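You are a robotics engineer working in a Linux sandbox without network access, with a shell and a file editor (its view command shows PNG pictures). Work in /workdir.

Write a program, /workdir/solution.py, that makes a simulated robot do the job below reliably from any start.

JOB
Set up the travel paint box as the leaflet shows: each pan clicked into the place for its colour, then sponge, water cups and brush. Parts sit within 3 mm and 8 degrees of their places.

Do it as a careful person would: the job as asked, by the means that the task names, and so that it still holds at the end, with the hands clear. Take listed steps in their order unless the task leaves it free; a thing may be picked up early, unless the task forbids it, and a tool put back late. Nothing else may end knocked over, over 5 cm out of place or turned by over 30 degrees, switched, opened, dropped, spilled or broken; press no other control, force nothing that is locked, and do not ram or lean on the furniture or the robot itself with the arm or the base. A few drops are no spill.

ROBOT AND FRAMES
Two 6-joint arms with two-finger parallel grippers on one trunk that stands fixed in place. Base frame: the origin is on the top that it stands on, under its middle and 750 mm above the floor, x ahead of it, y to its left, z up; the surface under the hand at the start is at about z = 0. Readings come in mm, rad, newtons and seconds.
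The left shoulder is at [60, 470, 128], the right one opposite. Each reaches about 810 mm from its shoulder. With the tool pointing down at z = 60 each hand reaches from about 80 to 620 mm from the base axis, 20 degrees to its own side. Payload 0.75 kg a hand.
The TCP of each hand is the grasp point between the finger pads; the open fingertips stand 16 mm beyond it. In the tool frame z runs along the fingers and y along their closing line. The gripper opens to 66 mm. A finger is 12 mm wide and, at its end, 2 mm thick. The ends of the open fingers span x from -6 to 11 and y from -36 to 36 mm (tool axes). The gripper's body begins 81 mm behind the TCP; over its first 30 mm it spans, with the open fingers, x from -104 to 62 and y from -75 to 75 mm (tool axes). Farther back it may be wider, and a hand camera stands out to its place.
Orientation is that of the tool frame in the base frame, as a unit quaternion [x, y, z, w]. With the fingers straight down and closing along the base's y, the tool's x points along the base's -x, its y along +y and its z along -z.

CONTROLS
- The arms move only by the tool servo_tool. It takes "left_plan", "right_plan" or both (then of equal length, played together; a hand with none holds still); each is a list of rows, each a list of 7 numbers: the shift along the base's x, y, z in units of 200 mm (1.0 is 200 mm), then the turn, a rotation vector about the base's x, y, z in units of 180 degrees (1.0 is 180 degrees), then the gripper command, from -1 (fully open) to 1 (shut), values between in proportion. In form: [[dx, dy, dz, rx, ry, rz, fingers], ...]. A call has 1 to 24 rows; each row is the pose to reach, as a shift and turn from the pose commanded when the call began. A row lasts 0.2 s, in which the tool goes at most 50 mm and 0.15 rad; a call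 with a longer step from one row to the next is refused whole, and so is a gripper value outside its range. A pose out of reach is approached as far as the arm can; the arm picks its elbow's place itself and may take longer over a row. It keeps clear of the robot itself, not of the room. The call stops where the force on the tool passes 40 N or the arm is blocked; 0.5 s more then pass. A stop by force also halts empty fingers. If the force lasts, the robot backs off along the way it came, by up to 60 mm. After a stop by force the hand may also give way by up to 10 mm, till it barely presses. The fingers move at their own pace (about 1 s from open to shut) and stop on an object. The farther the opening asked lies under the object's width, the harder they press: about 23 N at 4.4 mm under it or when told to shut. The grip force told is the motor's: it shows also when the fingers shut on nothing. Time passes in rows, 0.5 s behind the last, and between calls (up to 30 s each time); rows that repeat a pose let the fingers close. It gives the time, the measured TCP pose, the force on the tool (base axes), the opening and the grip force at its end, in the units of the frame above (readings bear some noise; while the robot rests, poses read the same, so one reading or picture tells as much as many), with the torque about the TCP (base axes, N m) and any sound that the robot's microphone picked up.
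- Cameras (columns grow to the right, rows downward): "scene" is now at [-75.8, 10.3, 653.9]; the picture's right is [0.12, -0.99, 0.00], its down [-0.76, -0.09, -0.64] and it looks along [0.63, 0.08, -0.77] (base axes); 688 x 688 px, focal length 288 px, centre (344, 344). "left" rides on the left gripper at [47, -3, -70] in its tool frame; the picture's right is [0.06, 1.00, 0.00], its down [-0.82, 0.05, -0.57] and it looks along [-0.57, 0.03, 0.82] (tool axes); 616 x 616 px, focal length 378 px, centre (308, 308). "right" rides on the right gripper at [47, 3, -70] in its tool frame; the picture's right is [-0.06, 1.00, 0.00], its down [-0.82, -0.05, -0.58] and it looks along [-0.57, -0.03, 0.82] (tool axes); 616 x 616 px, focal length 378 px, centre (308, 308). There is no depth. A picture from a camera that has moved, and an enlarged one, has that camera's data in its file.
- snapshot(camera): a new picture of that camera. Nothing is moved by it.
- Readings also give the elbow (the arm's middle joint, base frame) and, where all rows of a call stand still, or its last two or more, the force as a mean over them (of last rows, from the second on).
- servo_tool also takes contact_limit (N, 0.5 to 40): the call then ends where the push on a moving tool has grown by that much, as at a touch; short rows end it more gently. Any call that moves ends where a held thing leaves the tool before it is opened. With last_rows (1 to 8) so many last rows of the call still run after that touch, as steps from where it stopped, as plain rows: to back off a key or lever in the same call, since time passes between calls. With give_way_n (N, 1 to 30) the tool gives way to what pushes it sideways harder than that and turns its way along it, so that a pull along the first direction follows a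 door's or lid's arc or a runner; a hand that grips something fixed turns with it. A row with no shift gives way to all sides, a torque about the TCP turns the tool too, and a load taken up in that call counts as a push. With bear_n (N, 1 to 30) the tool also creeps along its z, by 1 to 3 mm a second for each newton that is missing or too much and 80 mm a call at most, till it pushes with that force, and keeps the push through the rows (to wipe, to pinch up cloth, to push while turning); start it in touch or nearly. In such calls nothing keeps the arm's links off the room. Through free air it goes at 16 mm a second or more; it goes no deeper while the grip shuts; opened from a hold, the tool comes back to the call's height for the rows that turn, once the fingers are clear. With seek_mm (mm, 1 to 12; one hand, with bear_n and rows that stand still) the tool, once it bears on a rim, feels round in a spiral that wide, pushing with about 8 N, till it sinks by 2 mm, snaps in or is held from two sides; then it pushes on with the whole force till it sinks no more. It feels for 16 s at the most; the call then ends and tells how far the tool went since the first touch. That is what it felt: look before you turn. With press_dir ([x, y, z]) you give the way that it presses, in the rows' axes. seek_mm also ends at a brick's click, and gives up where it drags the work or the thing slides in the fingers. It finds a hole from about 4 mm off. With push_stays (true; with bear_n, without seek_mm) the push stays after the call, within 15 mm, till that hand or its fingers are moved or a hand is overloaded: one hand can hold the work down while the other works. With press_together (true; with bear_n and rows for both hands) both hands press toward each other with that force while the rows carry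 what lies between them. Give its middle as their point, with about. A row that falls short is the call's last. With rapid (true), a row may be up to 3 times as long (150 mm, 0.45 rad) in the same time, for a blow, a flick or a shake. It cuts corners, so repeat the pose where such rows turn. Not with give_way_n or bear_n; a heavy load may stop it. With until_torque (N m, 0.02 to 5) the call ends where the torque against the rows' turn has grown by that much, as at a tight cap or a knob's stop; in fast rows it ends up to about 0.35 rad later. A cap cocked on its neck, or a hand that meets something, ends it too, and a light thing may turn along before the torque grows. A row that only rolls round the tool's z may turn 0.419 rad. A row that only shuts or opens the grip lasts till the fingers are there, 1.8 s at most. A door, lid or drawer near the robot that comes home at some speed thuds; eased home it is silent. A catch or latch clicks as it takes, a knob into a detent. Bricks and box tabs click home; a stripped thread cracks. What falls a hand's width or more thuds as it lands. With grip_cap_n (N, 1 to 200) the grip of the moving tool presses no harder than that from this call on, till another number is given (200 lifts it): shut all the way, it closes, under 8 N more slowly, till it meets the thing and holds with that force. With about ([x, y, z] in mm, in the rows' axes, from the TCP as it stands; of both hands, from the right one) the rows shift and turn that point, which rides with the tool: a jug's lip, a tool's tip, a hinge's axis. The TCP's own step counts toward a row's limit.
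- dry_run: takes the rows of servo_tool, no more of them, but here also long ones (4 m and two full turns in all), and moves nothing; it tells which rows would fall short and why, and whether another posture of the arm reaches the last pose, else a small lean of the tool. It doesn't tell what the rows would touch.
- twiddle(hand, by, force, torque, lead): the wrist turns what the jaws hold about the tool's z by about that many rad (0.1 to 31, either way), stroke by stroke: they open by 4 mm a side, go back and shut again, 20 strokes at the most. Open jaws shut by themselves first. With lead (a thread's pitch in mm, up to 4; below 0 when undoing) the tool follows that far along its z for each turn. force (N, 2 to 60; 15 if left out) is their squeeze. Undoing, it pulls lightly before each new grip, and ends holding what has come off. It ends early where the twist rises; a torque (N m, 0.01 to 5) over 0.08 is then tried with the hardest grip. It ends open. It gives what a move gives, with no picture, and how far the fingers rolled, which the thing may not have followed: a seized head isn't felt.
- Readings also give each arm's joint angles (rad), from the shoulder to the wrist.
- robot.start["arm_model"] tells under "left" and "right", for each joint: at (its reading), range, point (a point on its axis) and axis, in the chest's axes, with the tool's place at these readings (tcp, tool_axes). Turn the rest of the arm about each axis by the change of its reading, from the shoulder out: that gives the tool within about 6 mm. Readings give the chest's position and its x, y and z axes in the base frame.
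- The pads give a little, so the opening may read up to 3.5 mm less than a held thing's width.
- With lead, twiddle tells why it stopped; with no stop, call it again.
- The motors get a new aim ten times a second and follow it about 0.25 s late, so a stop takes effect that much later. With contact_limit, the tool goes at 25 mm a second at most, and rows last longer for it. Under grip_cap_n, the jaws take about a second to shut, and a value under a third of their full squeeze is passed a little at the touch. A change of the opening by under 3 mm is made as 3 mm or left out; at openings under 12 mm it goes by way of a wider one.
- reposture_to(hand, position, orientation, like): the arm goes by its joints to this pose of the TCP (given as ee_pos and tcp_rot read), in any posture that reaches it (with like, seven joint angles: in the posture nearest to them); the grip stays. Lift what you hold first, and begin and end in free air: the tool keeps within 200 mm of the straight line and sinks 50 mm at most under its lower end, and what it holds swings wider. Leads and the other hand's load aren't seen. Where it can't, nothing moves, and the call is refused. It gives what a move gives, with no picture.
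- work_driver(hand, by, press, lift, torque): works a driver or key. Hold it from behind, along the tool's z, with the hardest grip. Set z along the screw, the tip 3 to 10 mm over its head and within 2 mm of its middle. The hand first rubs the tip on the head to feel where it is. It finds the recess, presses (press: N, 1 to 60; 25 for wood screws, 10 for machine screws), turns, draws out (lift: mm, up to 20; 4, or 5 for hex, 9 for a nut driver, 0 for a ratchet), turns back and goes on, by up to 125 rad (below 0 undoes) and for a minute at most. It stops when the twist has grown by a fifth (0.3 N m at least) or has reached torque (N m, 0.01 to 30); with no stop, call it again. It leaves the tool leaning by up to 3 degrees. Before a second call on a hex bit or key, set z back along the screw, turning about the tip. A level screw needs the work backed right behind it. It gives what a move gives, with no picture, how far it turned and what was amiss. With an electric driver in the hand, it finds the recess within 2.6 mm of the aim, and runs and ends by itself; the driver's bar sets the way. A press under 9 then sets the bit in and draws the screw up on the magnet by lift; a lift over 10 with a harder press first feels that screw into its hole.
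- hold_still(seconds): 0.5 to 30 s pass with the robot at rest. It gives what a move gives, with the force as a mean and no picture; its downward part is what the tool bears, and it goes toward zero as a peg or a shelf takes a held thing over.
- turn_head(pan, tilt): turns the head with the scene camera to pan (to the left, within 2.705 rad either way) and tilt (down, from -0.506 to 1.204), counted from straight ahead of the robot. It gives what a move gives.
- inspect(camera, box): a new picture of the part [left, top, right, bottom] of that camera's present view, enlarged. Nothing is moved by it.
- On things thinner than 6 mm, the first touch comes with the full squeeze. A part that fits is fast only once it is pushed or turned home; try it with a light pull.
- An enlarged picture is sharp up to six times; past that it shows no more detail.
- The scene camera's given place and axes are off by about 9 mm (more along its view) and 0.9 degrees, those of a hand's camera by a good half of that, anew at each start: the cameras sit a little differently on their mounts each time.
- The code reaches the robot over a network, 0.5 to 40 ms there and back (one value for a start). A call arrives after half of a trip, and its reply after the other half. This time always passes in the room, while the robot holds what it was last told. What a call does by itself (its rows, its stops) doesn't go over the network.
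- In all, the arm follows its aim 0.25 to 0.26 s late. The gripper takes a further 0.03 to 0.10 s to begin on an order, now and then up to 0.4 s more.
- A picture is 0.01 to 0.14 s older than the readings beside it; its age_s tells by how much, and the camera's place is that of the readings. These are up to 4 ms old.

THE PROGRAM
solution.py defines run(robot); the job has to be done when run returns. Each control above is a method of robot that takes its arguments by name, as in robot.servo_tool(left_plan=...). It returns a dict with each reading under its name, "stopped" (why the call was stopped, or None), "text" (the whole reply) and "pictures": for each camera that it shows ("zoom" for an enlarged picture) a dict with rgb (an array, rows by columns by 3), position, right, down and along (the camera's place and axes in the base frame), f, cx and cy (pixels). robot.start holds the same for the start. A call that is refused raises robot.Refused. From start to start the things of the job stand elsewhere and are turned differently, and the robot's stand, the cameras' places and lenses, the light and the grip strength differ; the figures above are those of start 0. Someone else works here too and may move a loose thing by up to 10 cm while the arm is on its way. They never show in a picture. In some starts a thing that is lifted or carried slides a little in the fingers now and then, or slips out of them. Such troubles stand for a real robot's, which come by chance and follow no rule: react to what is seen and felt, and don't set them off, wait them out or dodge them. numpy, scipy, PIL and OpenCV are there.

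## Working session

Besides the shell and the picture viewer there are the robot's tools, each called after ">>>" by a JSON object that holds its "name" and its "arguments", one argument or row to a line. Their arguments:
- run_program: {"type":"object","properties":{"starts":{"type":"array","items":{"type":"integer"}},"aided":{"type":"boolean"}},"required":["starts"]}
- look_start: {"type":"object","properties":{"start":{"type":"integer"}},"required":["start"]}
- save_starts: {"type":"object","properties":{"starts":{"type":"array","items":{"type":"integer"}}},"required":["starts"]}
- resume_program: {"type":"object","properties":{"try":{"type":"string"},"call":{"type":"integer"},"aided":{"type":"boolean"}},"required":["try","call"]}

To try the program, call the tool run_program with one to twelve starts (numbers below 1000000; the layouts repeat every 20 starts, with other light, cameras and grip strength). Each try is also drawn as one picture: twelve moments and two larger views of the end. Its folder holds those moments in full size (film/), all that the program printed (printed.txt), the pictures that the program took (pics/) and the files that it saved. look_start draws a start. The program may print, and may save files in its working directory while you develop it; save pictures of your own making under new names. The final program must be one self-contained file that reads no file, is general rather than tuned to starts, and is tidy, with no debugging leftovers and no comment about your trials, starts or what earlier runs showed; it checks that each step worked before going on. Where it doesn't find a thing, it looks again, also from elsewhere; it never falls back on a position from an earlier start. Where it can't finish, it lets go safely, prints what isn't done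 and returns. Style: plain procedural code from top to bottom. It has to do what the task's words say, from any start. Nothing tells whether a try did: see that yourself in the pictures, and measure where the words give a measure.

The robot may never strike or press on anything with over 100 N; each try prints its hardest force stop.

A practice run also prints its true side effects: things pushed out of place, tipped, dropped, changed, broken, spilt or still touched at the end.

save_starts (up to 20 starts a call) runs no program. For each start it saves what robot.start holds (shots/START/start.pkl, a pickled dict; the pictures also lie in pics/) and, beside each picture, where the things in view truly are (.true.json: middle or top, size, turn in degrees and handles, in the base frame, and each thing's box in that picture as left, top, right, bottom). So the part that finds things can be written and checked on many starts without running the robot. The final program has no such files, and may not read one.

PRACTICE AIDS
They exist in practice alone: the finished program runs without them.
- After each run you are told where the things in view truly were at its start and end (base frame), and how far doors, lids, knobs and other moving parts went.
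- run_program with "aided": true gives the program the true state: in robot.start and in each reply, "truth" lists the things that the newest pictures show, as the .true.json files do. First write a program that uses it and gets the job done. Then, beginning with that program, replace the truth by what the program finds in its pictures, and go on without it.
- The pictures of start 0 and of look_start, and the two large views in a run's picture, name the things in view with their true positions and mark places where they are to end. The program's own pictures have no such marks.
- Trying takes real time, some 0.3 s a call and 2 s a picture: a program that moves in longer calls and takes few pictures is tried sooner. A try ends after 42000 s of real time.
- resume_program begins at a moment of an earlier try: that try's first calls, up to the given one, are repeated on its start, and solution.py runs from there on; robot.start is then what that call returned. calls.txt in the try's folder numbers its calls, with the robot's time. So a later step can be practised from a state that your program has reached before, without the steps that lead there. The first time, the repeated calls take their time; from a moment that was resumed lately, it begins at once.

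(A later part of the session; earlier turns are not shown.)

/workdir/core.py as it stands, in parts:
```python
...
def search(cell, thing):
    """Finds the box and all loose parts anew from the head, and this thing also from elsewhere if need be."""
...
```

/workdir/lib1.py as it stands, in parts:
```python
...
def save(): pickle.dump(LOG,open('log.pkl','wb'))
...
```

>>> {"name": "run_program", "arguments": {
  "starts": [302,304,306,309,310,312,313,315,316,317,321,323]
}}

```text
start 302: the program ran to its end; ended at 1016 s after 480 calls; force stops 0; side effects: none; picture: runs/036_start302/film.png
truly, at the start (base frame, mm): firm sponge block middle [367.0, 395.0, 23.0], turned 68.0 degrees; small water cup middle [199.0, -102.0, 27.0], turned -96.0 degrees; small water cup middle [268.0, -70.0, 27.0], turned 75.0 degrees; short travel brush middle [466.0, -122.0, 28.0], turned -90.0 degrees; white full pan middle [318.0, -196.0, 19.0], turned 6.0 degrees; yellow full pan middle [480.0, 328.0, 19.0], turned -98.0 degrees; orange full pan middle [544.0, -161.0, 19.0], turned 118.0 degrees; red full pan middle [203.0, 368.0, 19.0], turned -18.0 degrees; pink full pan middle [195.0, 37.0, 19.0], turned -6.0 degrees; purple full pan middle [386.0, -209.0, 19.0], turned -127.0 degrees; blue full pan middle [196.0, 267.0, 19.0], turned 73.0 degrees; teal full pan middle [370.0, -150.0, 19.0], turned 3.0 degrees; green full pan middle [205.0, -209.0, 19.0], turned -116.0 degrees; brown full pan middle [451.0, 391.0, 19.0], turned 67.0 degrees; grey full pan middle [420.0, 348.0, 19.0], turned -97.0 degrees; black full pan middle [175.0, -53.0, 10.0], turned 145.0 degrees
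truly, at the end (base frame, mm): firm sponge block middle [291.0, 186.0, 25.0], turned 90.0 degrees; small water cup middle [318.0, -1.0, 30.0], turned -97.0 degrees; small water cup middle [264.0, -2.0, 30.0], turned 90.0 degrees; short travel brush middle [292.0, 96.0, 30.0], turned -90.0 degrees; white full pan middle [319.0, 153.0, 21.0], turned -90.0 degrees; yellow full pan middle [319.0, 130.0, 21.0], turned -91.0 degrees; orange full pan middle [319.0, 107.0, 21.0], turned 90.0 degrees; red full pan middle [319.0, 84.0, 21.0], turned -90.0 degrees; pink full pan middle [319.0, 61.0, 21.0], turned -90.0 degrees; purple full pan middle [319.0, 39.0, 21.0], turned -90.0 degrees; blue full pan middle [265.0, 153.0, 21.0], turned 90.0 degrees; teal full pan middle [265.0, 130.0, 21.0], turned -90.0 degrees; green full pan middle [265.0, 107.0, 21.0], turned 90.0 degrees; brown full pan middle [265.0, 84.0, 21.0], turned 90.0 degrees; grey full pan middle [265.0, 62.0, 21.0], turned -90.0 degrees; black full pan middle [265.0, 39.0, 21.0], turned 90.0 degrees
The paint box is set up.
calls 476 real 1504 cpu 232

start 304: the program ran to its end; ended at 1114 s after 514 calls; force stops 0; side effects: none; picture: runs/036_start304/film.png
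truly, at the start (base frame, mm): firm sponge block middle [440.0, 301.0, 23.0], turned -169.0 degrees; small water cup middle [427.0, -65.0, 27.0], turned 77.0 degrees; small water cup middle [273.0, -182.0, 27.0], turned 90.0 degrees; short travel brush middle [466.0, -122.0, 28.0], turned -90.0 degrees; white full pan middle [513.0, -204.0, 19.0], turned -6.0 degrees; yellow full pan middle [233.0, 290.0, 19.0], turned 98.0 degrees; orange full pan middle [167.0, -50.0, 10.0], turned -167.0 degrees; red full pan middle [272.0, 370.0, 19.0], turned 47.0 degrees; pink full pan middle [391.0, 299.0, 19.0], turned 140.0 degrees; purple full pan middle [406.0, -141.0, 19.0], turned 176.0 degrees; blue full pan middle [425.0, 419.0, 10.0], turned 126.0 degrees; teal full pan middle [433.0, -240.0, 6.0], turned -178.0 degrees; green full pan middle [177.0, -91.0, 12.0], turned -122.0 degrees; brown full pan middle [206.0, 355.0, 19.0], turned 103.0 degrees; grey full pan middle [171.0, 108.0, 10.0], turned 0.0 degrees; black full pan middle [208.0, -239.0, 6.0], turned 14.0 degrees
truly, at the end (base frame, mm): firm sponge block middle [290.0, 185.0, 25.0], turned -90.0 degrees; small water cup middle [318.0, -2.0, 30.0], turned 81.0 degrees; small water cup middle [264.0, -2.0, 30.0], turned 92.0 degrees; short travel brush middle [292.0, 94.0, 30.0], turned -90.0 degrees; white full pan middle [318.0, 152.0, 21.0], turned 90.0 degrees; yellow full pan middle [318.0, 129.0, 21.0], turned 90.0 degrees; orange full pan middle [318.0, 106.0, 21.0], turned -90.0 degrees; red full pan middle [318.0, 84.0, 21.0], turned 90.0 degrees; pink full pan middle [318.0, 61.0, 21.0], turned 90.0 degrees; purple full pan middle [318.0, 38.0, 21.0], turned -90.0 degrees; blue full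 pan middle [264.0, 152.0, 21.0], turned 90.0 degrees; teal full pan middle [264.0, 129.0, 21.0], turned -89.0 degrees; green full pan middle [264.0, 106.0, 21.0], turned -90.0 degrees; brown full pan middle [264.0, 83.0, 21.0], turned 90.0 degrees; grey full pan middle [264.0, 61.0, 21.0], turned -90.0 degrees; black full pan middle [264.0, 38.0, 21.0], turned 90.0 degrees
The paint box is set up.
calls 506 real 1590 cpu 262

start 306: the program ran to its end; ended at 1074 s after 498 calls; force stops 0; side effects: none; picture: runs/036_start306/film.png
truly, at the start (base frame, mm): firm sponge block middle [471.0, 359.0, 23.0], turned -134.0 degrees; small water cup middle [427.0, -146.0, 27.0], turned 95.0 degrees; small water cup middle [245.0, -126.0, 27.0], turned -49.0 degrees; short travel brush middle [466.0, -122.0, 28.0], turned -90.0 degrees; white full pan middle [413.0, -213.0, 19.0], turned 132.0 degrees; yellow full pan middle [303.0, 239.0, 19.0], turned -105.0 degrees; orange full pan middle [346.0, -146.0, 19.0], turned -139.0 degrees; red full pan middle [389.0, 422.0, 10.0], turned 141.0 degrees; pink full pan middle [179.0, 120.0, 10.0], turned -167.0 degrees; purple full pan middle [193.0, 6.0, 19.0], turned 97.0 degrees; blue full pan middle [237.0, 327.0, 19.0], turned -38.0 degrees; teal full pan middle [554.0, -165.0, 19.0], turned 110.0 degrees; green full pan middle [338.0, -234.0, 12.0], turned -3.0 degrees; brown full pan middle [302.0, 368.0, 19.0], turned 11.0 degrees; grey full pan middle [358.0, 322.0, 19.0], turned -108.0 degrees; black full pan middle [326.0, -97.0, 19.0], turned 112.0 degrees
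truly, at the end (base frame, mm): firm sponge block middle [292.0, 186.0, 25.0], turned -90.0 degrees; small water cup middle [265.0, -1.0, 30.0], turned 98.0 degrees; small water cup middle [320.0, -1.0, 30.0], turned -54.0 degrees; short travel brush middle [293.0, 96.0, 30.0], turned -90.0 degrees; white full pan middle [320.0, 153.0, 21.0], turned 90.0 degrees; yellow full pan middle [320.0, 130.0, 21.0], turned -90.0 degrees; orange full pan middle [319.0, 107.0, 21.0], turned 90.0 degrees; red full pan middle [319.0, 84.0, 21.0], turned 89.0 degrees; pink full pan middle [319.0, 61.0, 21.0], turned 90.0 degrees; purple full pan middle [319.0, 39.0, 21.0], turned 90.0 degrees; blue full pan middle [266.0, 153.0, 21.0], turned -90.0 degrees; teal full pan middle [266.0, 130.0, 21.0], turned 91.0 degrees; green full pan middle [265.0, 107.0, 21.0], turned -91.0 degrees; brown full pan middle [265.0, 84.0, 21.0], turned 90.0 degrees; grey full pan middle [265.0, 62.0, 21.0], turned -90.0 degrees; black full pan middle [265.0, 39.0, 21.0], turned -90.0 degrees
The paint box is set up.
calls 496 real 1493 cpu 229

start 309: the program ran to its end; ended at 979 s after 464 calls; force stops 0; side effects: none; picture: runs/036_start309/film.png
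truly, at the start (base frame, mm): firm sponge block middle [467.0, 221.0, 23.0], turned 135.0 degrees; small water cup middle [425.0, -182.0, 27.0], turned -173.0 degrees; small water cup middle [196.0, -231.0, 27.0], turned -56.0 degrees; short travel brush middle [466.0, -222.0, 28.0], turned -90.0 degrees; white full pan middle [257.0, -239.0, 19.0], turned -98.0 degrees; yellow full pan middle [331.0, 176.0, 19.0], turned -175.0 degrees; orange full pan middle [201.0, -31.0, 19.0], turned 163.0 degrees; red full pan middle [173.0, 297.0, 10.0], turned 175.0 degrees; pink full pan middle [302.0, 294.0, 19.0], turned 38.0 degrees; purple full pan middle [220.0, -178.0, 19.0], turned -27.0 degrees; blue full pan middle [420.0, 152.0, 19.0], turned -59.0 degrees; teal full pan middle [429.0, -268.0, 19.0], turned -99.0 degrees; green full pan middle [406.0, -310.0, 19.0], turned 106.0 degrees; brown full pan middle [208.0, 233.0, 19.0], turned 177.0 degrees; grey full pan middle [450.0, 286.0, 19.0], turned -165.0 degrees; black full pan middle [361.0, -202.0, 19.0], turned 91.0 degrees
truly, at the end (base frame, mm): firm sponge block middle [292.0, 85.0, 25.0], turned 90.0 degrees; small water cup middle [264.0, -102.0, 30.0], turned -159.0 degrees; small water cup middle [318.0, -102.0, 30.0], turned -56.0 degrees; short travel brush middle [292.0, -7.0, 30.0], turned -90.0 degrees; white full pan middle [319.0, 52.0, 21.0], turned 90.0 degrees; yellow full pan middle [319.0, 29.0, 21.0], turned 90.0 degrees; orange full pan middle [319.0, 6.0, 21.0], turned 89.0 degrees; red full pan middle [319.0, -17.0, 21.0], turned 90.0 degrees; pink full pan middle [319.0, -40.0, 21.0], turned 90.0 degrees; purple full pan middle [318.0, -62.0, 21.0], turned -91.0 degrees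; blue full pan middle [265.0, 52.0, 21.0], turned -90.0 degrees; teal full pan middle [265.0, 29.0, 21.0], turned 90.0 degrees; green full pan middle [265.0, 6.0, 21.0], turned 89.0 degrees; brown full pan middle [265.0, -17.0, 21.0], turned -90.0 degrees; grey full pan middle [265.0, -39.0, 21.0], turned 89.0 degrees; black full pan middle [264.0, -62.0, 21.0], turned 90.0 degrees
The paint box is set up.
calls 462 real 1410 cpu 203

start 310: the program ran to its end; ended at 866 s after 424 calls; force stops 0; side effects: none; picture: runs/036_start310/film.png
truly, at the start (base frame, mm): firm sponge block middle [420.0, 248.0, 23.0], turned 91.0 degrees; small water cup middle [343.0, -64.0, 27.0], turned -174.0 degrees; small water cup middle [306.0, -169.0, 27.0], turned 7.0 degrees; short travel brush middle [466.0, -122.0, 28.0], turned -90.0 degrees; white full pan middle [186.0, 37.0, 15.0], turned 56.0 degrees; yellow full pan middle [433.0, 379.0, 19.0], turned 137.0 degrees; orange full pan middle [394.0, -243.0, 10.0], turned 86.0 degrees; red full pan middle [452.0, 294.0, 19.0], turned -135.0 degrees; pink full pan middle [334.0, 332.0, 19.0], turned -116.0 degrees; purple full pan middle [207.0, -159.0, 19.0], turned 38.0 degrees; blue full pan middle [277.0, 251.0, 19.0], turned 155.0 degrees; teal full pan middle [299.0, -95.0, 19.0], turned -8.0 degrees; green full pan middle [204.0, 112.0, 19.0], turned -16.0 degrees; brown full pan middle [393.0, 313.0, 19.0], turned 5.0 degrees; grey full pan middle [199.0, 284.0, 19.0], turned -4.0 degrees; black full pan middle [224.0, -80.0, 19.0], turned 46.0 degrees
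truly, at the end (base frame, mm): firm sponge block middle [294.0, 186.0, 25.0], turned 90.0 degrees; small water cup middle [265.0, -2.0, 30.0], turned -154.0 degrees; small water cup middle [320.0, -2.0, 30.0], turned 1.0 degrees; short travel brush middle [293.0, 93.0, 30.0], turned -90.0 degrees; white full pan middle [321.0, 152.0, 21.0], turned -91.0 degrees; yellow full pan middle [321.0, 129.0, 21.0], turned 90.0 degrees; orange full pan middle [320.0, 107.0, 21.0], turned -90.0 degrees; red full pan middle [320.0, 84.0, 21.0], turned 90.0 degrees; pink full pan middle [320.0, 61.0, 21.0], turned 89.0 degrees; purple full pan middle [320.0, 38.0, 21.0], turned 89.0 degrees; blue full pan middle [267.0, 153.0, 21.0], turned 89.0 degrees; teal full pan middle [267.0, 130.0, 21.0], turned 90.0 degrees; green full pan middle [266.0, 107.0, 21.0], turned -90.0 degrees; brown full pan middle [266.0, 84.0, 21.0], turned 90.0 degrees; grey full pan middle [266.0, 61.0, 21.0], turned -91.0 degrees; black full pan middle [266.0, 39.0, 21.0], turned 90.0 degrees
The paint box is set up.
calls 422 real 1217 cpu 138

start 312: the program ran to its end; ended at 250 s after 84 calls; force stops 0; side effects: none; picture: runs/036_start312/film.png
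truly, at the start (base frame, mm): firm sponge block middle [206.0, 315.0, 19.0], turned 165.0 degrees; small water cup middle [259.0, -205.0, 27.0], turned 83.0 degrees; small water cup middle [414.0, -336.0, 20.0], turned 65.0 degrees; short travel brush middle [466.0, -222.0, 28.0], turned -90.0 degrees; white full pan middle [195.0, -243.0, 19.0], turned 96.0 degrees; yellow full pan middle [396.0, 274.0, 19.0], turned -73.0 degrees; orange full pan middle [328.0, -195.0, 19.0], turned -108.0 degrees; red full pan middle [280.0, 319.0, 10.0], turned 130.0 degrees; pink full pan middle [420.0, 142.0, 19.0], turned 49.0 degrees; purple full pan middle [181.0, 55.0, 13.0], turned 88.0 degrees; blue full pan middle [309.0, 192.0, 19.0], turned -154.0 degrees; teal full pan middle [208.0, -346.0, 10.0], turned 104.0 degrees; green full pan middle [201.0, -46.0, 19.0], turned 40.0 degrees; brown full pan middle [198.0, 223.0, 19.0], turned 38.0 degrees; grey full pan middle [468.0, 141.0, 19.0], turned 10.0 degrees; black full pan middle [409.0, -206.0, 19.0], turned -54.0 degrees
truly, at the end (base frame, mm): firm sponge block middle [206.0, 315.0, 19.0], turned 165.0 degrees; small water cup middle [259.0, -205.0, 27.0], turned 83.0 degrees; small water cup middle [414.0, -336.0, 20.0], turned 65.0 degrees; short travel brush middle [466.0, -222.0, 28.0], turned -90.0 degrees; white full pan middle [195.0, -243.0, 19.0], turned 96.0 degrees; yellow full pan middle [396.0, 274.0, 19.0], turned -73.0 degrees; orange full pan middle [328.0, -195.0, 19.0], turned -108.0 degrees; red full pan middle [280.0, 319.0, 10.0], turned 130.0 degrees; pink full pan middle [420.0, 142.0, 19.0], turned 49.0 degrees; purple full pan middle [181.0, 55.0, 13.0], turned 88.0 degrees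; blue full pan middle [309.0, 192.0, 19.0], turned -154.0 degrees; teal full pan middle [208.0, -346.0, 10.0], turned 104.0 degrees; green full pan middle [201.0, -46.0, 19.0], turned 40.0 degrees; brown full pan middle [198.0, 223.0, 19.0], turned 38.0 degrees; grey full pan middle [468.0, 141.0, 19.0], turned 10.0 degrees; black full pan middle [409.0, -206.0, 19.0], turned -54.0 degrees
Not done: purple, red, yellow, pink, orange, white, black, brown, teal, grey, green, blue, sponge, back cup, front cup, brush
calls 84 real 581 cpu 82

start 313: the program ran to its end; ended at 1127 s after 531 calls; force stops 0; side effects: none; picture: runs/036_start313/film.png
truly, at the start (base frame, mm): firm sponge block middle [463.0, 356.0, 23.0], turned -176.0 degrees; small water cup middle [213.0, -70.0, 27.0], turned 141.0 degrees; small water cup middle [327.0, -234.0, 21.0], turned -165.0 degrees; short travel brush middle [466.0, -122.0, 28.0], turned -90.0 degrees; white full pan middle [360.0, -151.0, 19.0], turned 115.0 degrees; yellow full pan middle [413.0, 294.0, 19.0], turned -158.0 degrees; orange full pan middle [229.0, -235.0, 6.0], turned -98.0 degrees; red full pan middle [333.0, 412.0, 13.0], turned 49.0 degrees; pink full pan middle [318.0, 248.0, 19.0], turned -110.0 degrees; purple full pan middle [177.0, 165.0, 10.0], turned -146.0 degrees; blue full pan middle [399.0, 234.0, 19.0], turned -65.0 degrees; teal full pan middle [542.0, -183.0, 19.0], turned -33.0 degrees; green full pan middle [307.0, -160.0, 19.0], turned -21.0 degrees; brown full pan middle [408.0, 399.0, 19.0], turned -125.0 degrees; grey full pan middle [391.0, 341.0, 19.0], turned 56.0 degrees; black full pan middle [173.0, -204.0, 10.0], turned 32.0 degrees
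truly, at the end (base frame, mm): firm sponge block middle [291.0, 186.0, 25.0], turned -90.0 degrees; small water cup middle [320.0, -1.0, 30.0], turned 143.0 degrees; small water cup middle [265.0, -2.0, 30.0], turned -4.0 degrees; short travel brush middle [292.0, 93.0, 30.0], turned -90.0 degrees; white full pan middle [319.0, 153.0, 21.0], turned 90.0 degrees; yellow full pan middle [319.0, 130.0, 21.0], turned 90.0 degrees; orange full pan middle [319.0, 107.0, 21.0], turned 90.0 degrees; red full pan middle [319.0, 84.0, 21.0], turned 90.0 degrees; pink full pan middle [319.0, 61.0, 21.0], turned -90.0 degrees; purple full pan middle [320.0, 39.0, 21.0], turned 91.0 degrees; blue full pan middle [265.0, 152.0, 21.0], turned -90.0 degrees; teal full pan middle [265.0, 130.0, 21.0], turned -89.0 degrees; green full pan middle [265.0, 107.0, 21.0], turned 90.0 degrees; brown full pan middle [265.0, 84.0, 21.0], turned -90.0 degrees; grey full pan middle [265.0, 61.0, 21.0], turned -90.0 degrees; black full pan middle [266.0, 38.0, 21.0], turned -90.0 degrees
The paint box is set up.
calls 525 real 1543 cpu 225

start 315: the program ran to its end; ended at 924 s after 450 calls; force stops 0; side effects: none; picture: runs/036_start315/film.png
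truly, at the start (base frame, mm): firm sponge block middle [349.0, 254.0, 23.0], turned 135.0 degrees; small water cup middle [321.0, -86.0, 27.0], turned -2.0 degrees; small water cup middle [299.0, -216.0, 27.0], turned 84.0 degrees; short travel brush middle [466.0, -122.0, 28.0], turned -90.0 degrees; white full pan middle [350.0, -206.0, 19.0], turned -25.0 degrees; yellow full pan middle [405.0, 319.0, 19.0], turned -52.0 degrees; orange full pan middle [506.0, -158.0, 19.0], turned -108.0 degrees; red full pan middle [460.0, 379.0, 19.0], turned 111.0 degrees; pink full pan middle [182.0, 21.0, 13.0], turned -88.0 degrees; purple full pan middle [201.0, -79.0, 19.0], turned -12.0 degrees; blue full pan middle [201.0, 246.0, 19.0], turned -91.0 degrees; teal full pan middle [401.0, -142.0, 19.0], turned -32.0 degrees; green full pan middle [421.0, -193.0, 19.0], turned 48.0 degrees; brown full pan middle [283.0, 237.0, 19.0], turned -169.0 degrees; grey full pan middle [452.0, 233.0, 19.0], turned 96.0 degrees; black full pan middle [187.0, -26.0, 16.0], turned 68.0 degrees
truly, at the end (base frame, mm): firm sponge block middle [293.0, 186.0, 25.0], turned 90.0 degrees; small water cup middle [266.0, -2.0, 30.0], turned -17.0 degrees; small water cup middle [321.0, -1.0, 30.0], turned 116.0 degrees; short travel brush middle [294.0, 95.0, 30.0], turned -90.0 degrees; white full pan middle [320.0, 153.0, 21.0], turned 90.0 degrees; yellow full pan middle [320.0, 130.0, 21.0], turned -90.0 degrees; orange full pan middle [320.0, 107.0, 21.0], turned -90.0 degrees; red full pan middle [320.0, 84.0, 21.0], turned 90.0 degrees; pink full pan middle [320.0, 61.0, 21.0], turned -91.0 degrees; purple full pan middle [320.0, 39.0, 21.0], turned 90.0 degrees; blue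 full pan middle [266.0, 153.0, 21.0], turned -90.0 degrees; teal full pan middle [266.0, 130.0, 21.0], turned -90.0 degrees; green full pan middle [266.0, 107.0, 21.0], turned 90.0 degrees; brown full pan middle [266.0, 84.0, 21.0], turned -90.0 degrees; grey full pan middle [266.0, 61.0, 21.0], turned 90.0 degrees; black full pan middle [266.0, 39.0, 21.0], turned 90.0 degrees
The paint box is set up.
calls 450 real 1263 cpu 146

start 316: the program ran to its end; ended at 894 s after 435 calls; force stops 0; side effects: none; picture: runs/036_start316/film.png
truly, at the start (base frame, mm): firm sponge block middle [333.0, 307.0, 20.0], turned -125.0 degrees; small water cup middle [509.0, -267.0, 27.0], turned -113.0 degrees; small water cup middle [152.0, -152.0, 17.0], turned -85.0 degrees; short travel brush middle [466.0, -222.0, 28.0], turned -90.0 degrees; white full pan middle [193.0, -60.0, 19.0], turned 119.0 degrees; yellow full pan middle [232.0, 241.0, 19.0], turned 144.0 degrees; orange full pan middle [396.0, -325.0, 16.0], turned 27.0 degrees; red full pan middle [421.0, 276.0, 19.0], turned 23.0 degrees; pink full pan middle [382.0, 223.0, 19.0], turned 47.0 degrees; purple full pan middle [226.0, -308.0, 19.0], turned 113.0 degrees; blue full pan middle [443.0, 130.0, 19.0], turned -61.0 degrees; teal full pan middle [322.0, -269.0, 19.0], turned -143.0 degrees; green full pan middle [405.0, -185.0, 19.0], turned 45.0 degrees; brown full pan middle [464.0, 237.0, 19.0], turned 11.0 degrees; grey full pan middle [320.0, 154.0, 19.0], turned 47.0 degrees; black full pan middle [224.0, -260.0, 19.0], turned 153.0 degrees
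truly, at the end (base frame, mm): firm sponge block middle [291.0, 85.0, 25.0], turned -90.0 degrees; small water cup middle [264.0, -102.0, 30.0], turned -21.0 degrees; small water cup middle [318.0, -101.0, 30.0], turned -36.0 degrees; short travel brush middle [292.0, -7.0, 30.0], turned -90.0 degrees; white full pan middle [318.0, 52.0, 21.0], turned 90.0 degrees; yellow full pan middle [318.0, 29.0, 21.0], turned 90.0 degrees; orange full pan middle [318.0, 7.0, 21.0], turned -90.0 degrees; red full pan middle [318.0, -16.0, 21.0], turned -90.0 degrees; pink full pan middle [318.0, -39.0, 21.0], turned 90.0 degrees; purple full pan middle [318.0, -62.0, 21.0], turned 90.0 degrees; blue full pan middle [264.0, 52.0, 21.0], turned -90.0 degrees; teal full pan middle [264.0, 29.0, 21.0], turned -90.0 degrees; green full pan middle [264.0, 7.0, 21.0], turned 90.0 degrees; brown full pan middle [264.0, -16.0, 21.0], turned 90.0 degrees; grey full pan middle [264.0, -39.0, 21.0], turned 90.0 degrees; black full pan middle [264.0, -62.0, 21.0], turned 89.0 degrees
The paint box is set up.
calls 433 real 1203 cpu 131

start 317: the program ran to its end; ended at 1013 s after 488 calls; force stops 0; side effects: none; picture: runs/036_start317/film.png
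truly, at the start (base frame, mm): firm sponge block middle [356.0, 375.0, 23.0], turned 166.0 degrees; small water cup middle [379.0, -123.0, 27.0], turned -142.0 degrees; small water cup middle [202.0, -180.0, 27.0], turned 78.0 degrees; short travel brush middle [466.0, -122.0, 28.0], turned -90.0 degrees; white full pan middle [259.0, -73.0, 19.0], turned 172.0 degrees; yellow full pan middle [170.0, 276.0, 10.0], turned -150.0 degrees; orange full pan middle [310.0, -142.0, 19.0], turned -162.0 degrees; red full pan middle [408.0, 346.0, 19.0], turned -57.0 degrees; pink full pan middle [506.0, 333.0, 19.0], turned -135.0 degrees; purple full pan middle [551.0, -184.0, 19.0], turned -142.0 degrees; blue full pan middle [411.0, 406.0, 15.0], turned -41.0 degrees; teal full pan middle [421.0, -213.0, 19.0], turned 93.0 degrees; green full pan middle [184.0, 91.0, 14.0], turned -89.0 degrees; brown full pan middle [214.0, 327.0, 19.0], turned -178.0 degrees; grey full pan middle [179.0, 177.0, 13.0], turned -114.0 degrees; black full pan middle [292.0, -206.0, 19.0], turned -37.0 degrees
truly, at the end (base frame, mm): firm sponge block middle [291.0, 185.0, 25.0], turned -91.0 degrees; small water cup middle [316.0, -2.0, 30.0], turned -124.0 degrees; small water cup middle [262.0, -2.0, 30.0], turned 67.0 degrees; short travel brush middle [291.0, 95.0, 30.0], turned -91.0 degrees; white full pan middle [318.0, 152.0, 21.0], turned -90.0 degrees; yellow full pan middle [318.0, 129.0, 21.0], turned 89.0 degrees; orange full pan middle [318.0, 106.0, 21.0], turned 89.0 degrees; red full pan middle [317.0, 83.0, 21.0], turned -91.0 degrees; pink full pan middle [317.0, 61.0, 21.0], turned 89.0 degrees; purple full pan middle [317.0, 38.0, 21.0], turned -91.0 degrees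; blue full pan middle [264.0, 152.0, 21.0], turned -91.0 degrees; teal full pan middle [264.0, 130.0, 21.0], turned -91.0 degrees; green full pan middle [264.0, 107.0, 21.0], turned -91.0 degrees; brown full pan middle [263.0, 84.0, 21.0], turned -91.0 degrees; grey full pan middle [263.0, 61.0, 21.0], turned -91.0 degrees; black full pan middle [263.0, 38.0, 21.0], turned 89.0 degrees
The paint box is set up.
calls 482 real 1518 cpu 227

start 321: the program ran to its end; ended at 1006 s after 490 calls; force stops 0; side effects: none; picture: runs/036_start321/film.png
truly, at the start (base frame, mm): firm sponge block middle [180.0, 165.0, 19.0], turned 136.0 degrees; small water cup middle [175.0, -149.0, 20.0], turned 74.0 degrees; small water cup middle [261.0, -45.0, 27.0], turned 55.0 degrees; short travel brush middle [466.0, -72.0, 28.0], turned -90.0 degrees; white full pan middle [207.0, -18.0, 19.0], turned 122.0 degrees; yellow full pan middle [416.0, 430.0, 19.0], turned 104.0 degrees; orange full pan middle [420.0, -74.0, 19.0], turned 79.0 degrees; red full pan middle [370.0, 462.0, 6.0], turned 96.0 degrees; pink full pan middle [165.0, 367.0, 10.0], turned -33.0 degrees; purple full pan middle [277.0, -108.0, 19.0], turned -83.0 degrees; blue full pan middle [281.0, 304.0, 19.0], turned 22.0 degrees; teal full pan middle [233.0, -167.0, 19.0], turned 26.0 degrees; green full pan middle [393.0, -30.0, 19.0], turned -102.0 degrees; brown full pan middle [467.0, 411.0, 19.0], turned -21.0 degrees; grey full pan middle [287.0, 464.0, 12.0], turned -1.0 degrees; black full pan middle [207.0, -77.0, 19.0], turned 162.0 degrees
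truly, at the end (base frame, mm): firm sponge block middle [292.0, 235.0, 25.0], turned -90.0 degrees; small water cup middle [264.0, 48.0, 30.0], turned -36.0 degrees; small water cup middle [318.0, 48.0, 30.0], turned 65.0 degrees; short travel brush middle [293.0, 145.0, 30.0], turned -90.0 degrees; white full pan middle [319.0, 202.0, 21.0], turned 90.0 degrees; yellow full pan middle [319.0, 179.0, 21.0], turned 89.0 degrees; orange full pan middle [319.0, 156.0, 21.0], turned 90.0 degrees; red full pan middle [319.0, 133.0, 21.0], turned -89.0 degrees; pink full pan middle [319.0, 111.0, 21.0], turned 90.0 degrees; purple full pan middle [319.0, 88.0, 21.0], turned -91.0 degrees; blue full pan middle [265.0, 202.0, 21.0], turned -90.0 degrees; teal full pan middle [265.0, 179.0, 21.0], turned -90.0 degrees; green full pan middle [265.0, 156.0, 21.0], turned 90.0 degrees; brown full pan middle [265.0, 134.0, 21.0], turned -90.0 degrees; grey full pan middle [265.0, 111.0, 21.0], turned -89.0 degrees; black full pan middle [265.0, 88.0, 21.0], turned 89.0 degrees
The paint box is set up.
calls 478 real 1505 cpu 223

start 323: the program ran to its end; ended at 1027 s after 500 calls; force stops 0; side effects: none; picture: runs/036_start323/film.png
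truly, at the start (base frame, mm): firm sponge block middle [427.0, 371.0, 23.0], turned -112.0 degrees; small water cup middle [393.0, -164.0, 27.0], turned -127.0 degrees; small water cup middle [157.0, -140.0, 17.0], turned 88.0 degrees; short travel brush middle [466.0, -122.0, 28.0], turned -90.0 degrees; white full pan middle [548.0, -150.0, 19.0], turned -114.0 degrees; yellow full pan middle [229.0, 279.0, 19.0], turned -90.0 degrees; orange full pan middle [268.0, -184.0, 19.0], turned -153.0 degrees; red full pan middle [340.0, 413.0, 6.0], turned 79.0 degrees; pink full pan middle [327.0, 294.0, 19.0], turned -125.0 degrees; purple full pan middle [171.0, 21.0, 10.0], turned 76.0 degrees; blue full pan middle [468.0, 230.0, 19.0], turned 175.0 degrees; teal full pan middle [208.0, -30.0, 19.0], turned 5.0 degrees; green full pan middle [204.0, -87.0, 19.0], turned -118.0 degrees; brown full pan middle [375.0, 268.0, 19.0], turned -6.0 degrees; grey full pan middle [208.0, 406.0, 16.0], turned 23.0 degrees; black full pan middle [305.0, -85.0, 19.0], turned -141.0 degrees
truly, at the end (base frame, mm): firm sponge block middle [294.0, 186.0, 25.0], turned -90.0 degrees; small water cup middle [320.0, -1.0, 30.0], turned -105.0 degrees; small water cup middle [265.0, -1.0, 30.0], turned -111.0 degrees; short travel brush middle [293.0, 93.0, 30.0], turned -91.0 degrees; white full pan middle [320.0, 152.0, 21.0], turned -91.0 degrees; yellow full pan middle [320.0, 130.0, 21.0], turned -90.0 degrees; orange full pan middle [320.0, 107.0, 21.0], turned 90.0 degrees; red full pan middle [320.0, 84.0, 21.0], turned -89.0 degrees; pink full pan middle [320.0, 61.0, 21.0], turned 90.0 degrees; purple full pan middle [320.0, 38.0, 21.0], turned 90.0 degrees; blue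 full pan middle [266.0, 153.0, 21.0], turned -90.0 degrees; teal full pan middle [266.0, 130.0, 21.0], turned -90.0 degrees; green full pan middle [266.0, 107.0, 21.0], turned 90.0 degrees; brown full pan middle [266.0, 84.0, 21.0], turned 89.0 degrees; grey full pan middle [266.0, 61.0, 21.0], turned 90.0 degrees; black full pan middle [266.0, 39.0, 21.0], turned -89.0 degrees
The paint box is set up.
calls 496 real 1362 cpu 166
```

```bash
cd /workdir; cut -c1-220 runs/036_start312/trace.txt | grep -v "travel . True\|travel left True\|travel right True"; ls runs/036_start312/pics | grep png | tr '\n' ' '; python summ.py 036 | grep -v "True picks=[23] lowers=[345] pics" | cut -c1-150
```

```text
        move True [ 1.2 -1.3 -0.2 -0.1 -0.2 -0.3] F [-2.4 -1.7 -1.7] z 280
        move True [-0.3  0.1  0.6  0.   0.1  0.1] F [-3.   2.2 -2.4] z 280
calibrate left True 9 [-0.4  0.3 -0.1 -0.9  2.  -0.8  0.  -0.5 -0.1  4.4  2.2 -0.  -5.3  2.7  0.5  0.1  0.5  0.3] box [291.8  -7.3  18.    0.    0.    0.6] white [168.4 170.4 176.8] cpu 25
calibrate right False 13 [ 1.6  0.5 -0.8 -4.6  1.6 -2.3  0.  -0.2  2.4  0.   4.3 -0.  -2.7  0.4  2.5  0.4 -0.1 -0.1] box [285.2 -10.7  18.    0.    0.   -0.1] white [254.5 254.4 254.5] cpu 28
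calibrate right False 17 [ 1.5  0.5 -0.6 -4.6  1.5 -2.5 -0.  -0.2  2.   0.4  8.2  0.  -2.7  0.2  2.6  0.3 -0.  -0.1] box [285.5 -11.   18.    0.    0.    0. ] white [254.5 254.5 254.5] cpu 28
ready False cpu 82 real 571
000_left.png 000_right.png 000_scene.png 010_scene.png 011_zoom.png 012_zoom.png 013_zoom.png 014_zoom.png 015_zoom.png 016_zoom.png 017_zoom.png 018_zoom.png 019_zoom.png 020_zoom.png 024_left.png 027_left.png 029_left.png 035_left.png 038_left.png 040_left.png 043_left.png 045_left.png 048_left.png 056_right.png 058_right.png 061_right.png 064_right.png 068_right.png 072_right.png 074_right.png 077_right.png 079_right.png 083_right.png 086_right.png 088_right.png 091_right.png 093_right.png 097_right.png 099_right.png 102_right.png 104_right.png ===== runs/036_start302 The paint box is set up. | calls 476 real 1504 cpu 232
   white True picks=2 pickfail=1 lowers=3 notthere=1 search=1 pics ['60']
===== runs/036_start304 The paint box is set up. | calls 506 real 1590 cpu 262
   orange True picks=2 pickfail=1 lowers=3 notthere=1 search=1 pics ['52']
===== runs/036_start306 The paint box is set up. | calls 496 real 1493 cpu 229
   white True picks=2 pickfail=1 lowers=3 notthere=1 search=1 pics ['65']
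===== runs/036_start309 The paint box is set up. | calls 462 real 1410 cpu 203
   yellow True picks=1 pickfail=1 lowers=2 notthere=1 search=1 pics ['48']
===== runs/036_start310 The paint box is set up. | calls 422 real 1217 cpu 138
   purple True picks=1 lowers=2 noticed=1 pics ['32']
===== runs/036_start312 Not done: purple, red, yellow, pink, orange, white, black, brown, teal, grey, green, blue, sponge, back cup, front cup, brush 
   ready False  pics []
===== runs/036_start313 The paint box is set up. | calls 525 real 1543 cpu 225
   black True picks=2 lowers=3 notthere=1 search=1 pics ['68']
   green True picks=2 lowers=4 clickfail=1 unseated=3 pics ['102']
   brush True picks=1 pickfail=1 lowers=2 pics ['134']
===== runs/036_start315 The paint box is set up. | calls 450 real 1263 cpu 146
   brush True picks=2 lowers=4 unseated=3 pics ['113']
===== runs/036_start316 The paint box is set up. | calls 433 real 1203 cpu 131
===== runs/036_start317 The paint box is set up. | calls 482 real 1518 cpu 227
   yellow True picks=3 lowers=5 notthere=1 search=1 pics ['43']
===== runs/036_start321 The paint box is set up. | calls 478 real 1505 cpu 223
   pink True picks=3 pickfail=1 lowers=4 notthere=1 search=1 denied=3 pics ['47']
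   white True picks=1 lowers=5 pics ['75']
   == CHECK clicks 12 loose 3 unseated=1 pics ['121']
===== runs/036_start323 The paint box is set up. | calls 496 real 1362 cpu 166
```

```bash
cd /workdir && python -c "
from PIL import Image
import glob
fs=sorted(glob.glob('runs/036_start312/pics/0[5-7]*_right.png'))[:7]+['runs/036_start312/pics/035_left.png']
c=Image.new('RGB',(1760,880))
for i,f in enumerate(fs): c.paste(Image.open(f).resize((440,440)),(440*(i%4),440*(i//4)))
c.save('/tmp/v.png')"; grep -h "^calibrate" runs/0[23]*/trace.txt | sed 's/.*white \[//; s/\].*//' | awk '{m=($1+$2+$3)/3; print int(m/10)*10}' | sort -n | uniq -c | tr '\n' ';'; echo; grep -H "^calibrate" runs/0[23]*/trace.txt | sed 's/\[.*white//' | awk -F'[][]' '{split($2,a," "); if (a[1]>238||a[2]>238||a[3]>238) print}'
```

```text
      8 140;     27 150;     29 160;     42 170;     40 180;     26 190;     14 200;      7 210;      3 230;      2 250;
runs/021_start73/trace.txt:calibrate left True 9  [228.6 233.  240.2] cpu 7
runs/036_start310/trace.txt:calibrate left True 9  [235.  237.4 246.3] cpu 26
runs/036_start312/trace.txt:calibrate right False 13  [254.5 254.4 254.5] cpu 28
runs/036_start312/trace.txt:calibrate right False 17  [254.5 254.5 254.5] cpu 28
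```

View /tmp/v.png

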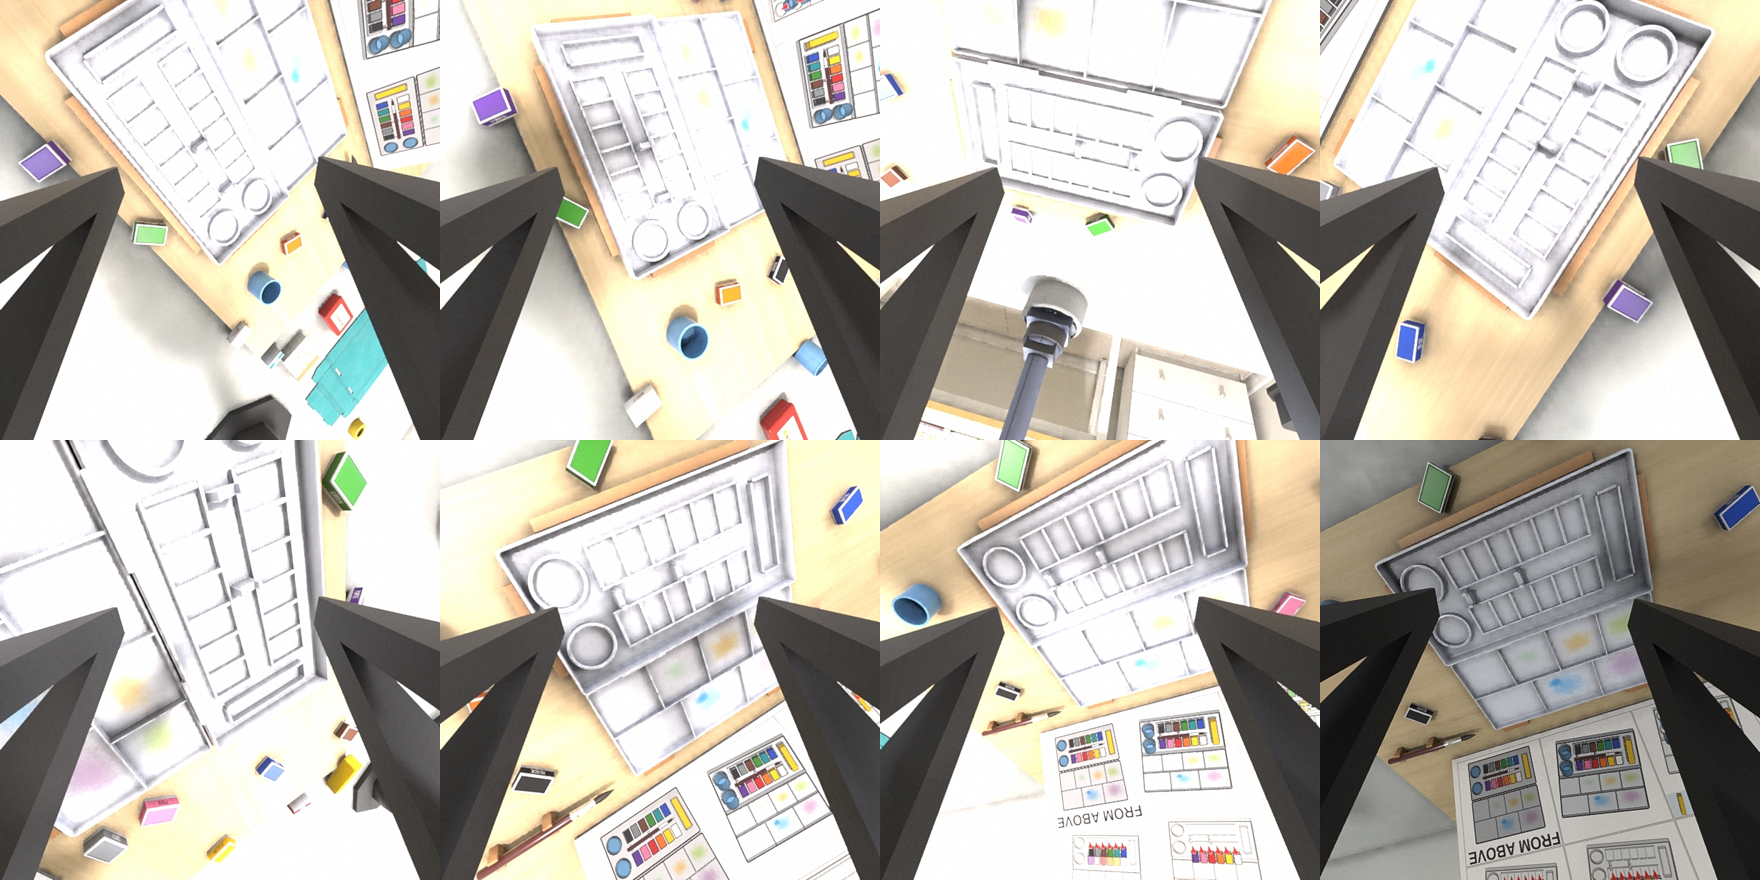

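```bash
cd /workdir && export OMP_NUM_THREADS=1 && cat > t_exp.py <<'EOF'
import glob,re,numpy as np
from PIL import Image
rows=[]
for d in sorted(glob.glob('runs/0[23]*')):
    try: t=open(d+'/trace.txt').read()
    except: continue
    for h in ('left','right'):
        m=re.search(r'calibrate %s .*white \[([^\]]*)\]'%h,t)
        if not m: continue
        w=np.array(m.group(1).split(),float)
        im=np.asarray(Image.open(d+'/pics/000_%s.png'%h).convert('RGB'),float)
        g=im.mean(2)
        rows.append((w.mean(),d[5:],h,g.mean(),np.median(g),np.percentile(g,90),np.percentile(g,99),(g>250).mean(),np.median(g[560:610,5:40])))
rows.sort()
for r in rows[:4]+rows[60:200:30]+rows[-14:]: print('%.0f %s %s mean %.0f med %.0f p90 %.0f p99 %.0f clip %.2f finger %.0f'%r)
A=np.array([[r[0]]+list(r[3:]) for r in rows]); print(len(A),np.corrcoef(A.T)[0].round(2))
EOF
python t_exp.py; ls shots | wc -l; python -c "
from PIL import Image
c=Image.new('RGB',(1500,500))
for i,f in enumerate(['scene','left','right']): c.paste(Image.open('runs/036_start312/pics/000_%s.png'%f).resize((500,500)),(500*i,0))
c.save('/tmp/v.png')"
```

```text
142 022_start102 right mean 91 med 101 p90 144 p99 166 clip 0.00 finger 20
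142 033_start1010 right mean 93 med 104 p90 147 p99 173 clip 0.00 finger 23
144 023_start117 left mean 90 med 105 p90 140 p99 159 clip 0.00 finger 20
146 020_start65 right mean 112 med 124 p90 173 p99 199 clip 0.00 finger 29
168 026_start141 right mean 112 med 128 p90 173 p99 200 clip 0.00 finger 27
176 020_start60 left mean 109 med 129 p90 163 p99 172 clip 0.00 finger 24
184 033_start1013 left mean 129 med 147 p90 194 p99 204 clip 0.00 finger 36
193 023_start105 left mean 126 med 141 p90 198 p99 212 clip 0.00 finger 37
207 022_start103 left mean 127 med 147 p90 196 p99 219 clip 0.00 finger 35
207 022_start103 left mean 127 med 147 p90 196 p99 219 clip 0.00 finger 35
207 021_start69 left mean 121 med 145 p90 185 p99 208 clip 0.00 finger 30
209 036_start315 right mean 140 med 157 p90 208 p99 242 clip 0.00 finger 41
212 026_start128 right mean 138 med 156 p90 212 p99 241 clip 0.00 finger 32
212 026_start145 left mean 129 med 147 p90 201 p99 213 clip 0.00 finger 26
212 036_start317 left mean 143 med 163 p90 214 p99 239 clip 0.00 finger 38
214 036_start323 left mean 124 med 140 p90 187 p99 197 clip 0.00 finger 35
217 029_start158 left mean 141 med 159 p90 214 p99 225 clip 0.00 finger 199
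217 022_start108 right mean 147 med 165 p90 224 p99 251 clip 0.02 finger 40
219 023_start108 right mean 147 med 165 p90 224 p99 251 clip 0.02 finger 40
234 021_start73 left mean 145 med 169 p90 219 p99 241 clip 0.00 finger 41
235 029_start165 left mean 143 med 164 p90 216 p99 230 clip 0.00 finger 42
240 036_start310 left mean 153 med 175 p90 241 p99 255 clip 0.04 finger 42
254 036_start312 right mean 201 med 242 p90 255 p99 255 clip 0.44 finger 78
194 [1.   0.81 0.81 0.78 0.62 0.32 0.14]
61
```

View /tmp/v.png

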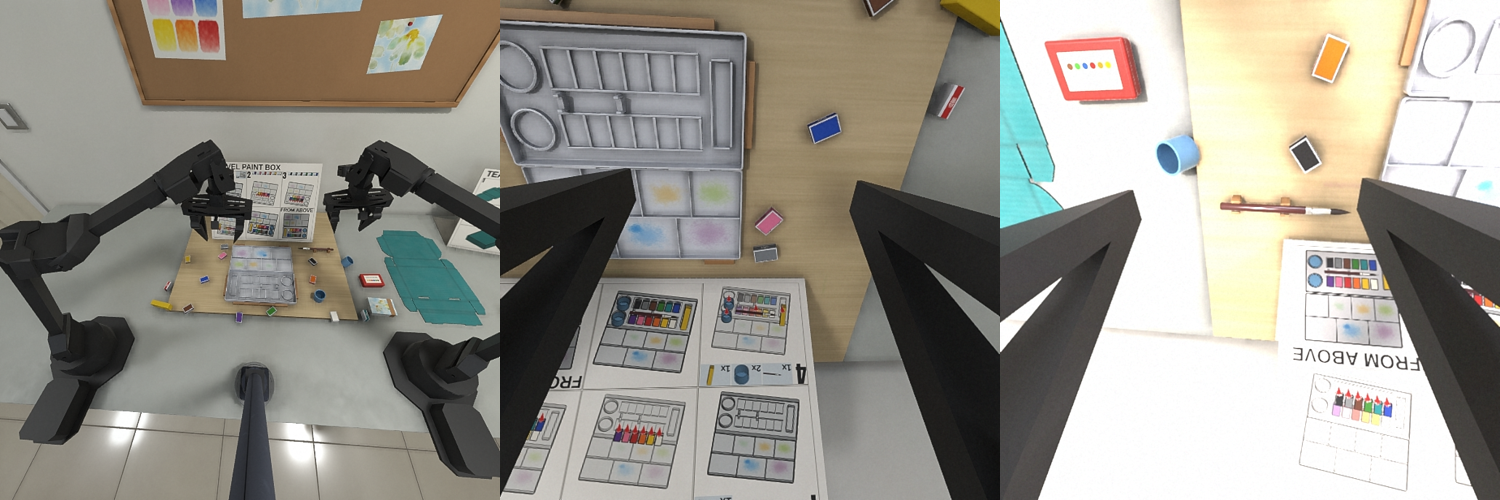

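>>> {"name": "save_starts", "arguments": {
  "starts": [400,401,402,403,404,405,406,407,408,409,410,411,412,413,414,415,416,417,418,419]
}}

```text
shots/400: start.pkl, pics/000_scene.true.json, pics/000_right.true.json, pics/000_left.true.json
shots/401: start.pkl, pics/000_scene.true.json, pics/000_right.true.json, pics/000_left.true.json
shots/402: start.pkl, pics/000_scene.true.json, pics/000_right.true.json, pics/000_left.true.json
shots/403: start.pkl, pics/000_scene.true.json, pics/000_right.true.json, pics/000_left.true.json
shots/404: start.pkl, pics/000_scene.true.json, pics/000_right.true.json, pics/000_left.true.json
shots/405: start.pkl, pics/000_scene.true.json, pics/000_right.true.json, pics/000_left.true.json
shots/406: start.pkl, pics/000_scene.true.json, pics/000_right.true.json, pics/000_left.true.json
shots/407: start.pkl, pics/000_scene.true.json, pics/000_right.true.json, pics/000_left.true.json
shots/408: start.pkl, pics/000_scene.true.json, pics/000_right.true.json, pics/000_left.true.json
shots/409: start.pkl, pics/000_scene.true.json, pics/000_right.true.json, pics/000_left.true.json
shots/410: start.pkl, pics/000_scene.true.json, pics/000_right.true.json, pics/000_left.true.json
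shots/411: start.pkl, pics/000_scene.true.json, pics/000_right.true.json, pics/000_left.true.json
shots/412: start.pkl, pics/000_scene.true.json, pics/000_right.true.json, pics/000_left.true.json
shots/413: start.pkl, pics/000_scene.true.json, pics/000_right.true.json, pics/000_left.true.json
shots/414: start.pkl, pics/000_scene.true.json, pics/000_right.true.json, pics/000_left.true.json
shots/415: start.pkl, pics/000_scene.true.json, pics/000_right.true.json, pics/000_left.true.json
shots/416: start.pkl, pics/000_scene.true.json, pics/000_right.true.json, pics/000_left.true.json
shots/417: start.pkl, pics/000_scene.true.json, pics/000_right.true.json, pics/000_left.true.json
shots/418: start.pkl, pics/000_scene.true.json, pics/000_right.true.json, pics/000_left.true.json
shots/419: start.pkl, pics/000_scene.true.json, pics/000_right.true.json, pics/000_left.true.json
```

>>> {"name": "save_starts", "arguments": {
  "starts": [420,421,422,423,424,425,426,427,428,429,430,431,432,433,434,435,436,437,438,439]
}}

```text
shots/420: start.pkl, pics/000_scene.true.json, pics/000_right.true.json, pics/000_left.true.json
shots/421: start.pkl, pics/000_scene.true.json, pics/000_right.true.json, pics/000_left.true.json
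shots/422: start.pkl, pics/000_scene.true.json, pics/000_right.true.json, pics/000_left.true.json
shots/423: start.pkl, pics/000_scene.true.json, pics/000_right.true.json, pics/000_left.true.json
shots/424: start.pkl, pics/000_scene.true.json, pics/000_right.true.json, pics/000_left.true.json
shots/425: start.pkl, pics/000_scene.true.json, pics/000_right.true.json, pics/000_left.true.json
shots/426: start.pkl, pics/000_scene.true.json, pics/000_right.true.json, pics/000_left.true.json
shots/427: start.pkl, pics/000_scene.true.json, pics/000_right.true.json, pics/000_left.true.json
shots/428: start.pkl, pics/000_scene.true.json, pics/000_right.true.json, pics/000_left.true.json
shots/429: start.pkl, pics/000_scene.true.json, pics/000_right.true.json, pics/000_left.true.json
shots/430: start.pkl, pics/000_scene.true.json, pics/000_right.true.json, pics/000_left.true.json
shots/431: start.pkl, pics/000_scene.true.json, pics/000_right.true.json, pics/000_left.true.json
shots/432: start.pkl, pics/000_scene.true.json, pics/000_right.true.json, pics/000_left.true.json
shots/433: start.pkl, pics/000_scene.true.json, pics/000_right.true.json, pics/000_left.true.json
shots/434: start.pkl, pics/000_scene.true.json, pics/000_right.true.json, pics/000_left.true.json
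shots/435: start.pkl, pics/000_scene.true.json, pics/000_right.true.json, pics/000_left.true.json
shots/436: start.pkl, pics/000_scene.true.json, pics/000_right.true.json, pics/000_left.true.json
shots/437: start.pkl, pics/000_scene.true.json, pics/000_right.true.json, pics/000_left.true.json
shots/438: start.pkl, pics/000_scene.true.json, pics/000_right.true.json, pics/000_left.true.json
shots/439: start.pkl, pics/000_scene.true.json, pics/000_right.true.json, pics/000_left.true.json
```

>>> {"name": "save_starts", "arguments": {
  "starts": [440,441,442,443,444,445,446,447,448,449,450,451,452,453,454,455,456,457,458,459]
}}

```text
shots/440: start.pkl, pics/000_scene.true.json, pics/000_right.true.json, pics/000_left.true.json
shots/441: start.pkl, pics/000_scene.true.json, pics/000_right.true.json, pics/000_left.true.json
shots/442: start.pkl, pics/000_scene.true.json, pics/000_right.true.json, pics/000_left.true.json
shots/443: start.pkl, pics/000_scene.true.json, pics/000_right.true.json, pics/000_left.true.json
shots/444: start.pkl, pics/000_scene.true.json, pics/000_right.true.json, pics/000_left.true.json
shots/445: start.pkl, pics/000_scene.true.json, pics/000_right.true.json, pics/000_left.true.json
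shots/446: start.pkl, pics/000_scene.true.json, pics/000_right.true.json, pics/000_left.true.json
shots/447: start.pkl, pics/000_scene.true.json, pics/000_right.true.json, pics/000_left.true.json
shots/448: start.pkl, pics/000_scene.true.json, pics/000_right.true.json, pics/000_left.true.json
shots/449: start.pkl, pics/000_scene.true.json, pics/000_right.true.json, pics/000_left.true.json
shots/450: start.pkl, pics/000_scene.true.json, pics/000_right.true.json, pics/000_left.true.json
shots/451: start.pkl, pics/000_scene.true.json, pics/000_right.true.json, pics/000_left.true.json
shots/452: start.pkl, pics/000_scene.true.json, pics/000_right.true.json, pics/000_left.true.json
shots/453: start.pkl, pics/000_scene.true.json, pics/000_right.true.json, pics/000_left.true.json
shots/454: start.pkl, pics/000_scene.true.json, pics/000_right.true.json, pics/000_left.true.json
shots/455: start.pkl, pics/000_scene.true.json, pics/000_right.true.json, pics/000_left.true.json
shots/456: start.pkl, pics/000_scene.true.json, pics/000_right.true.json, pics/000_left.true.json
shots/457: start.pkl, pics/000_scene.true.json, pics/000_right.true.json, pics/000_left.true.json
shots/458: start.pkl, pics/000_scene.true.json, pics/000_right.true.json, pics/000_left.true.json
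shots/459: start.pkl, pics/000_scene.true.json, pics/000_right.true.json, pics/000_left.true.json
```

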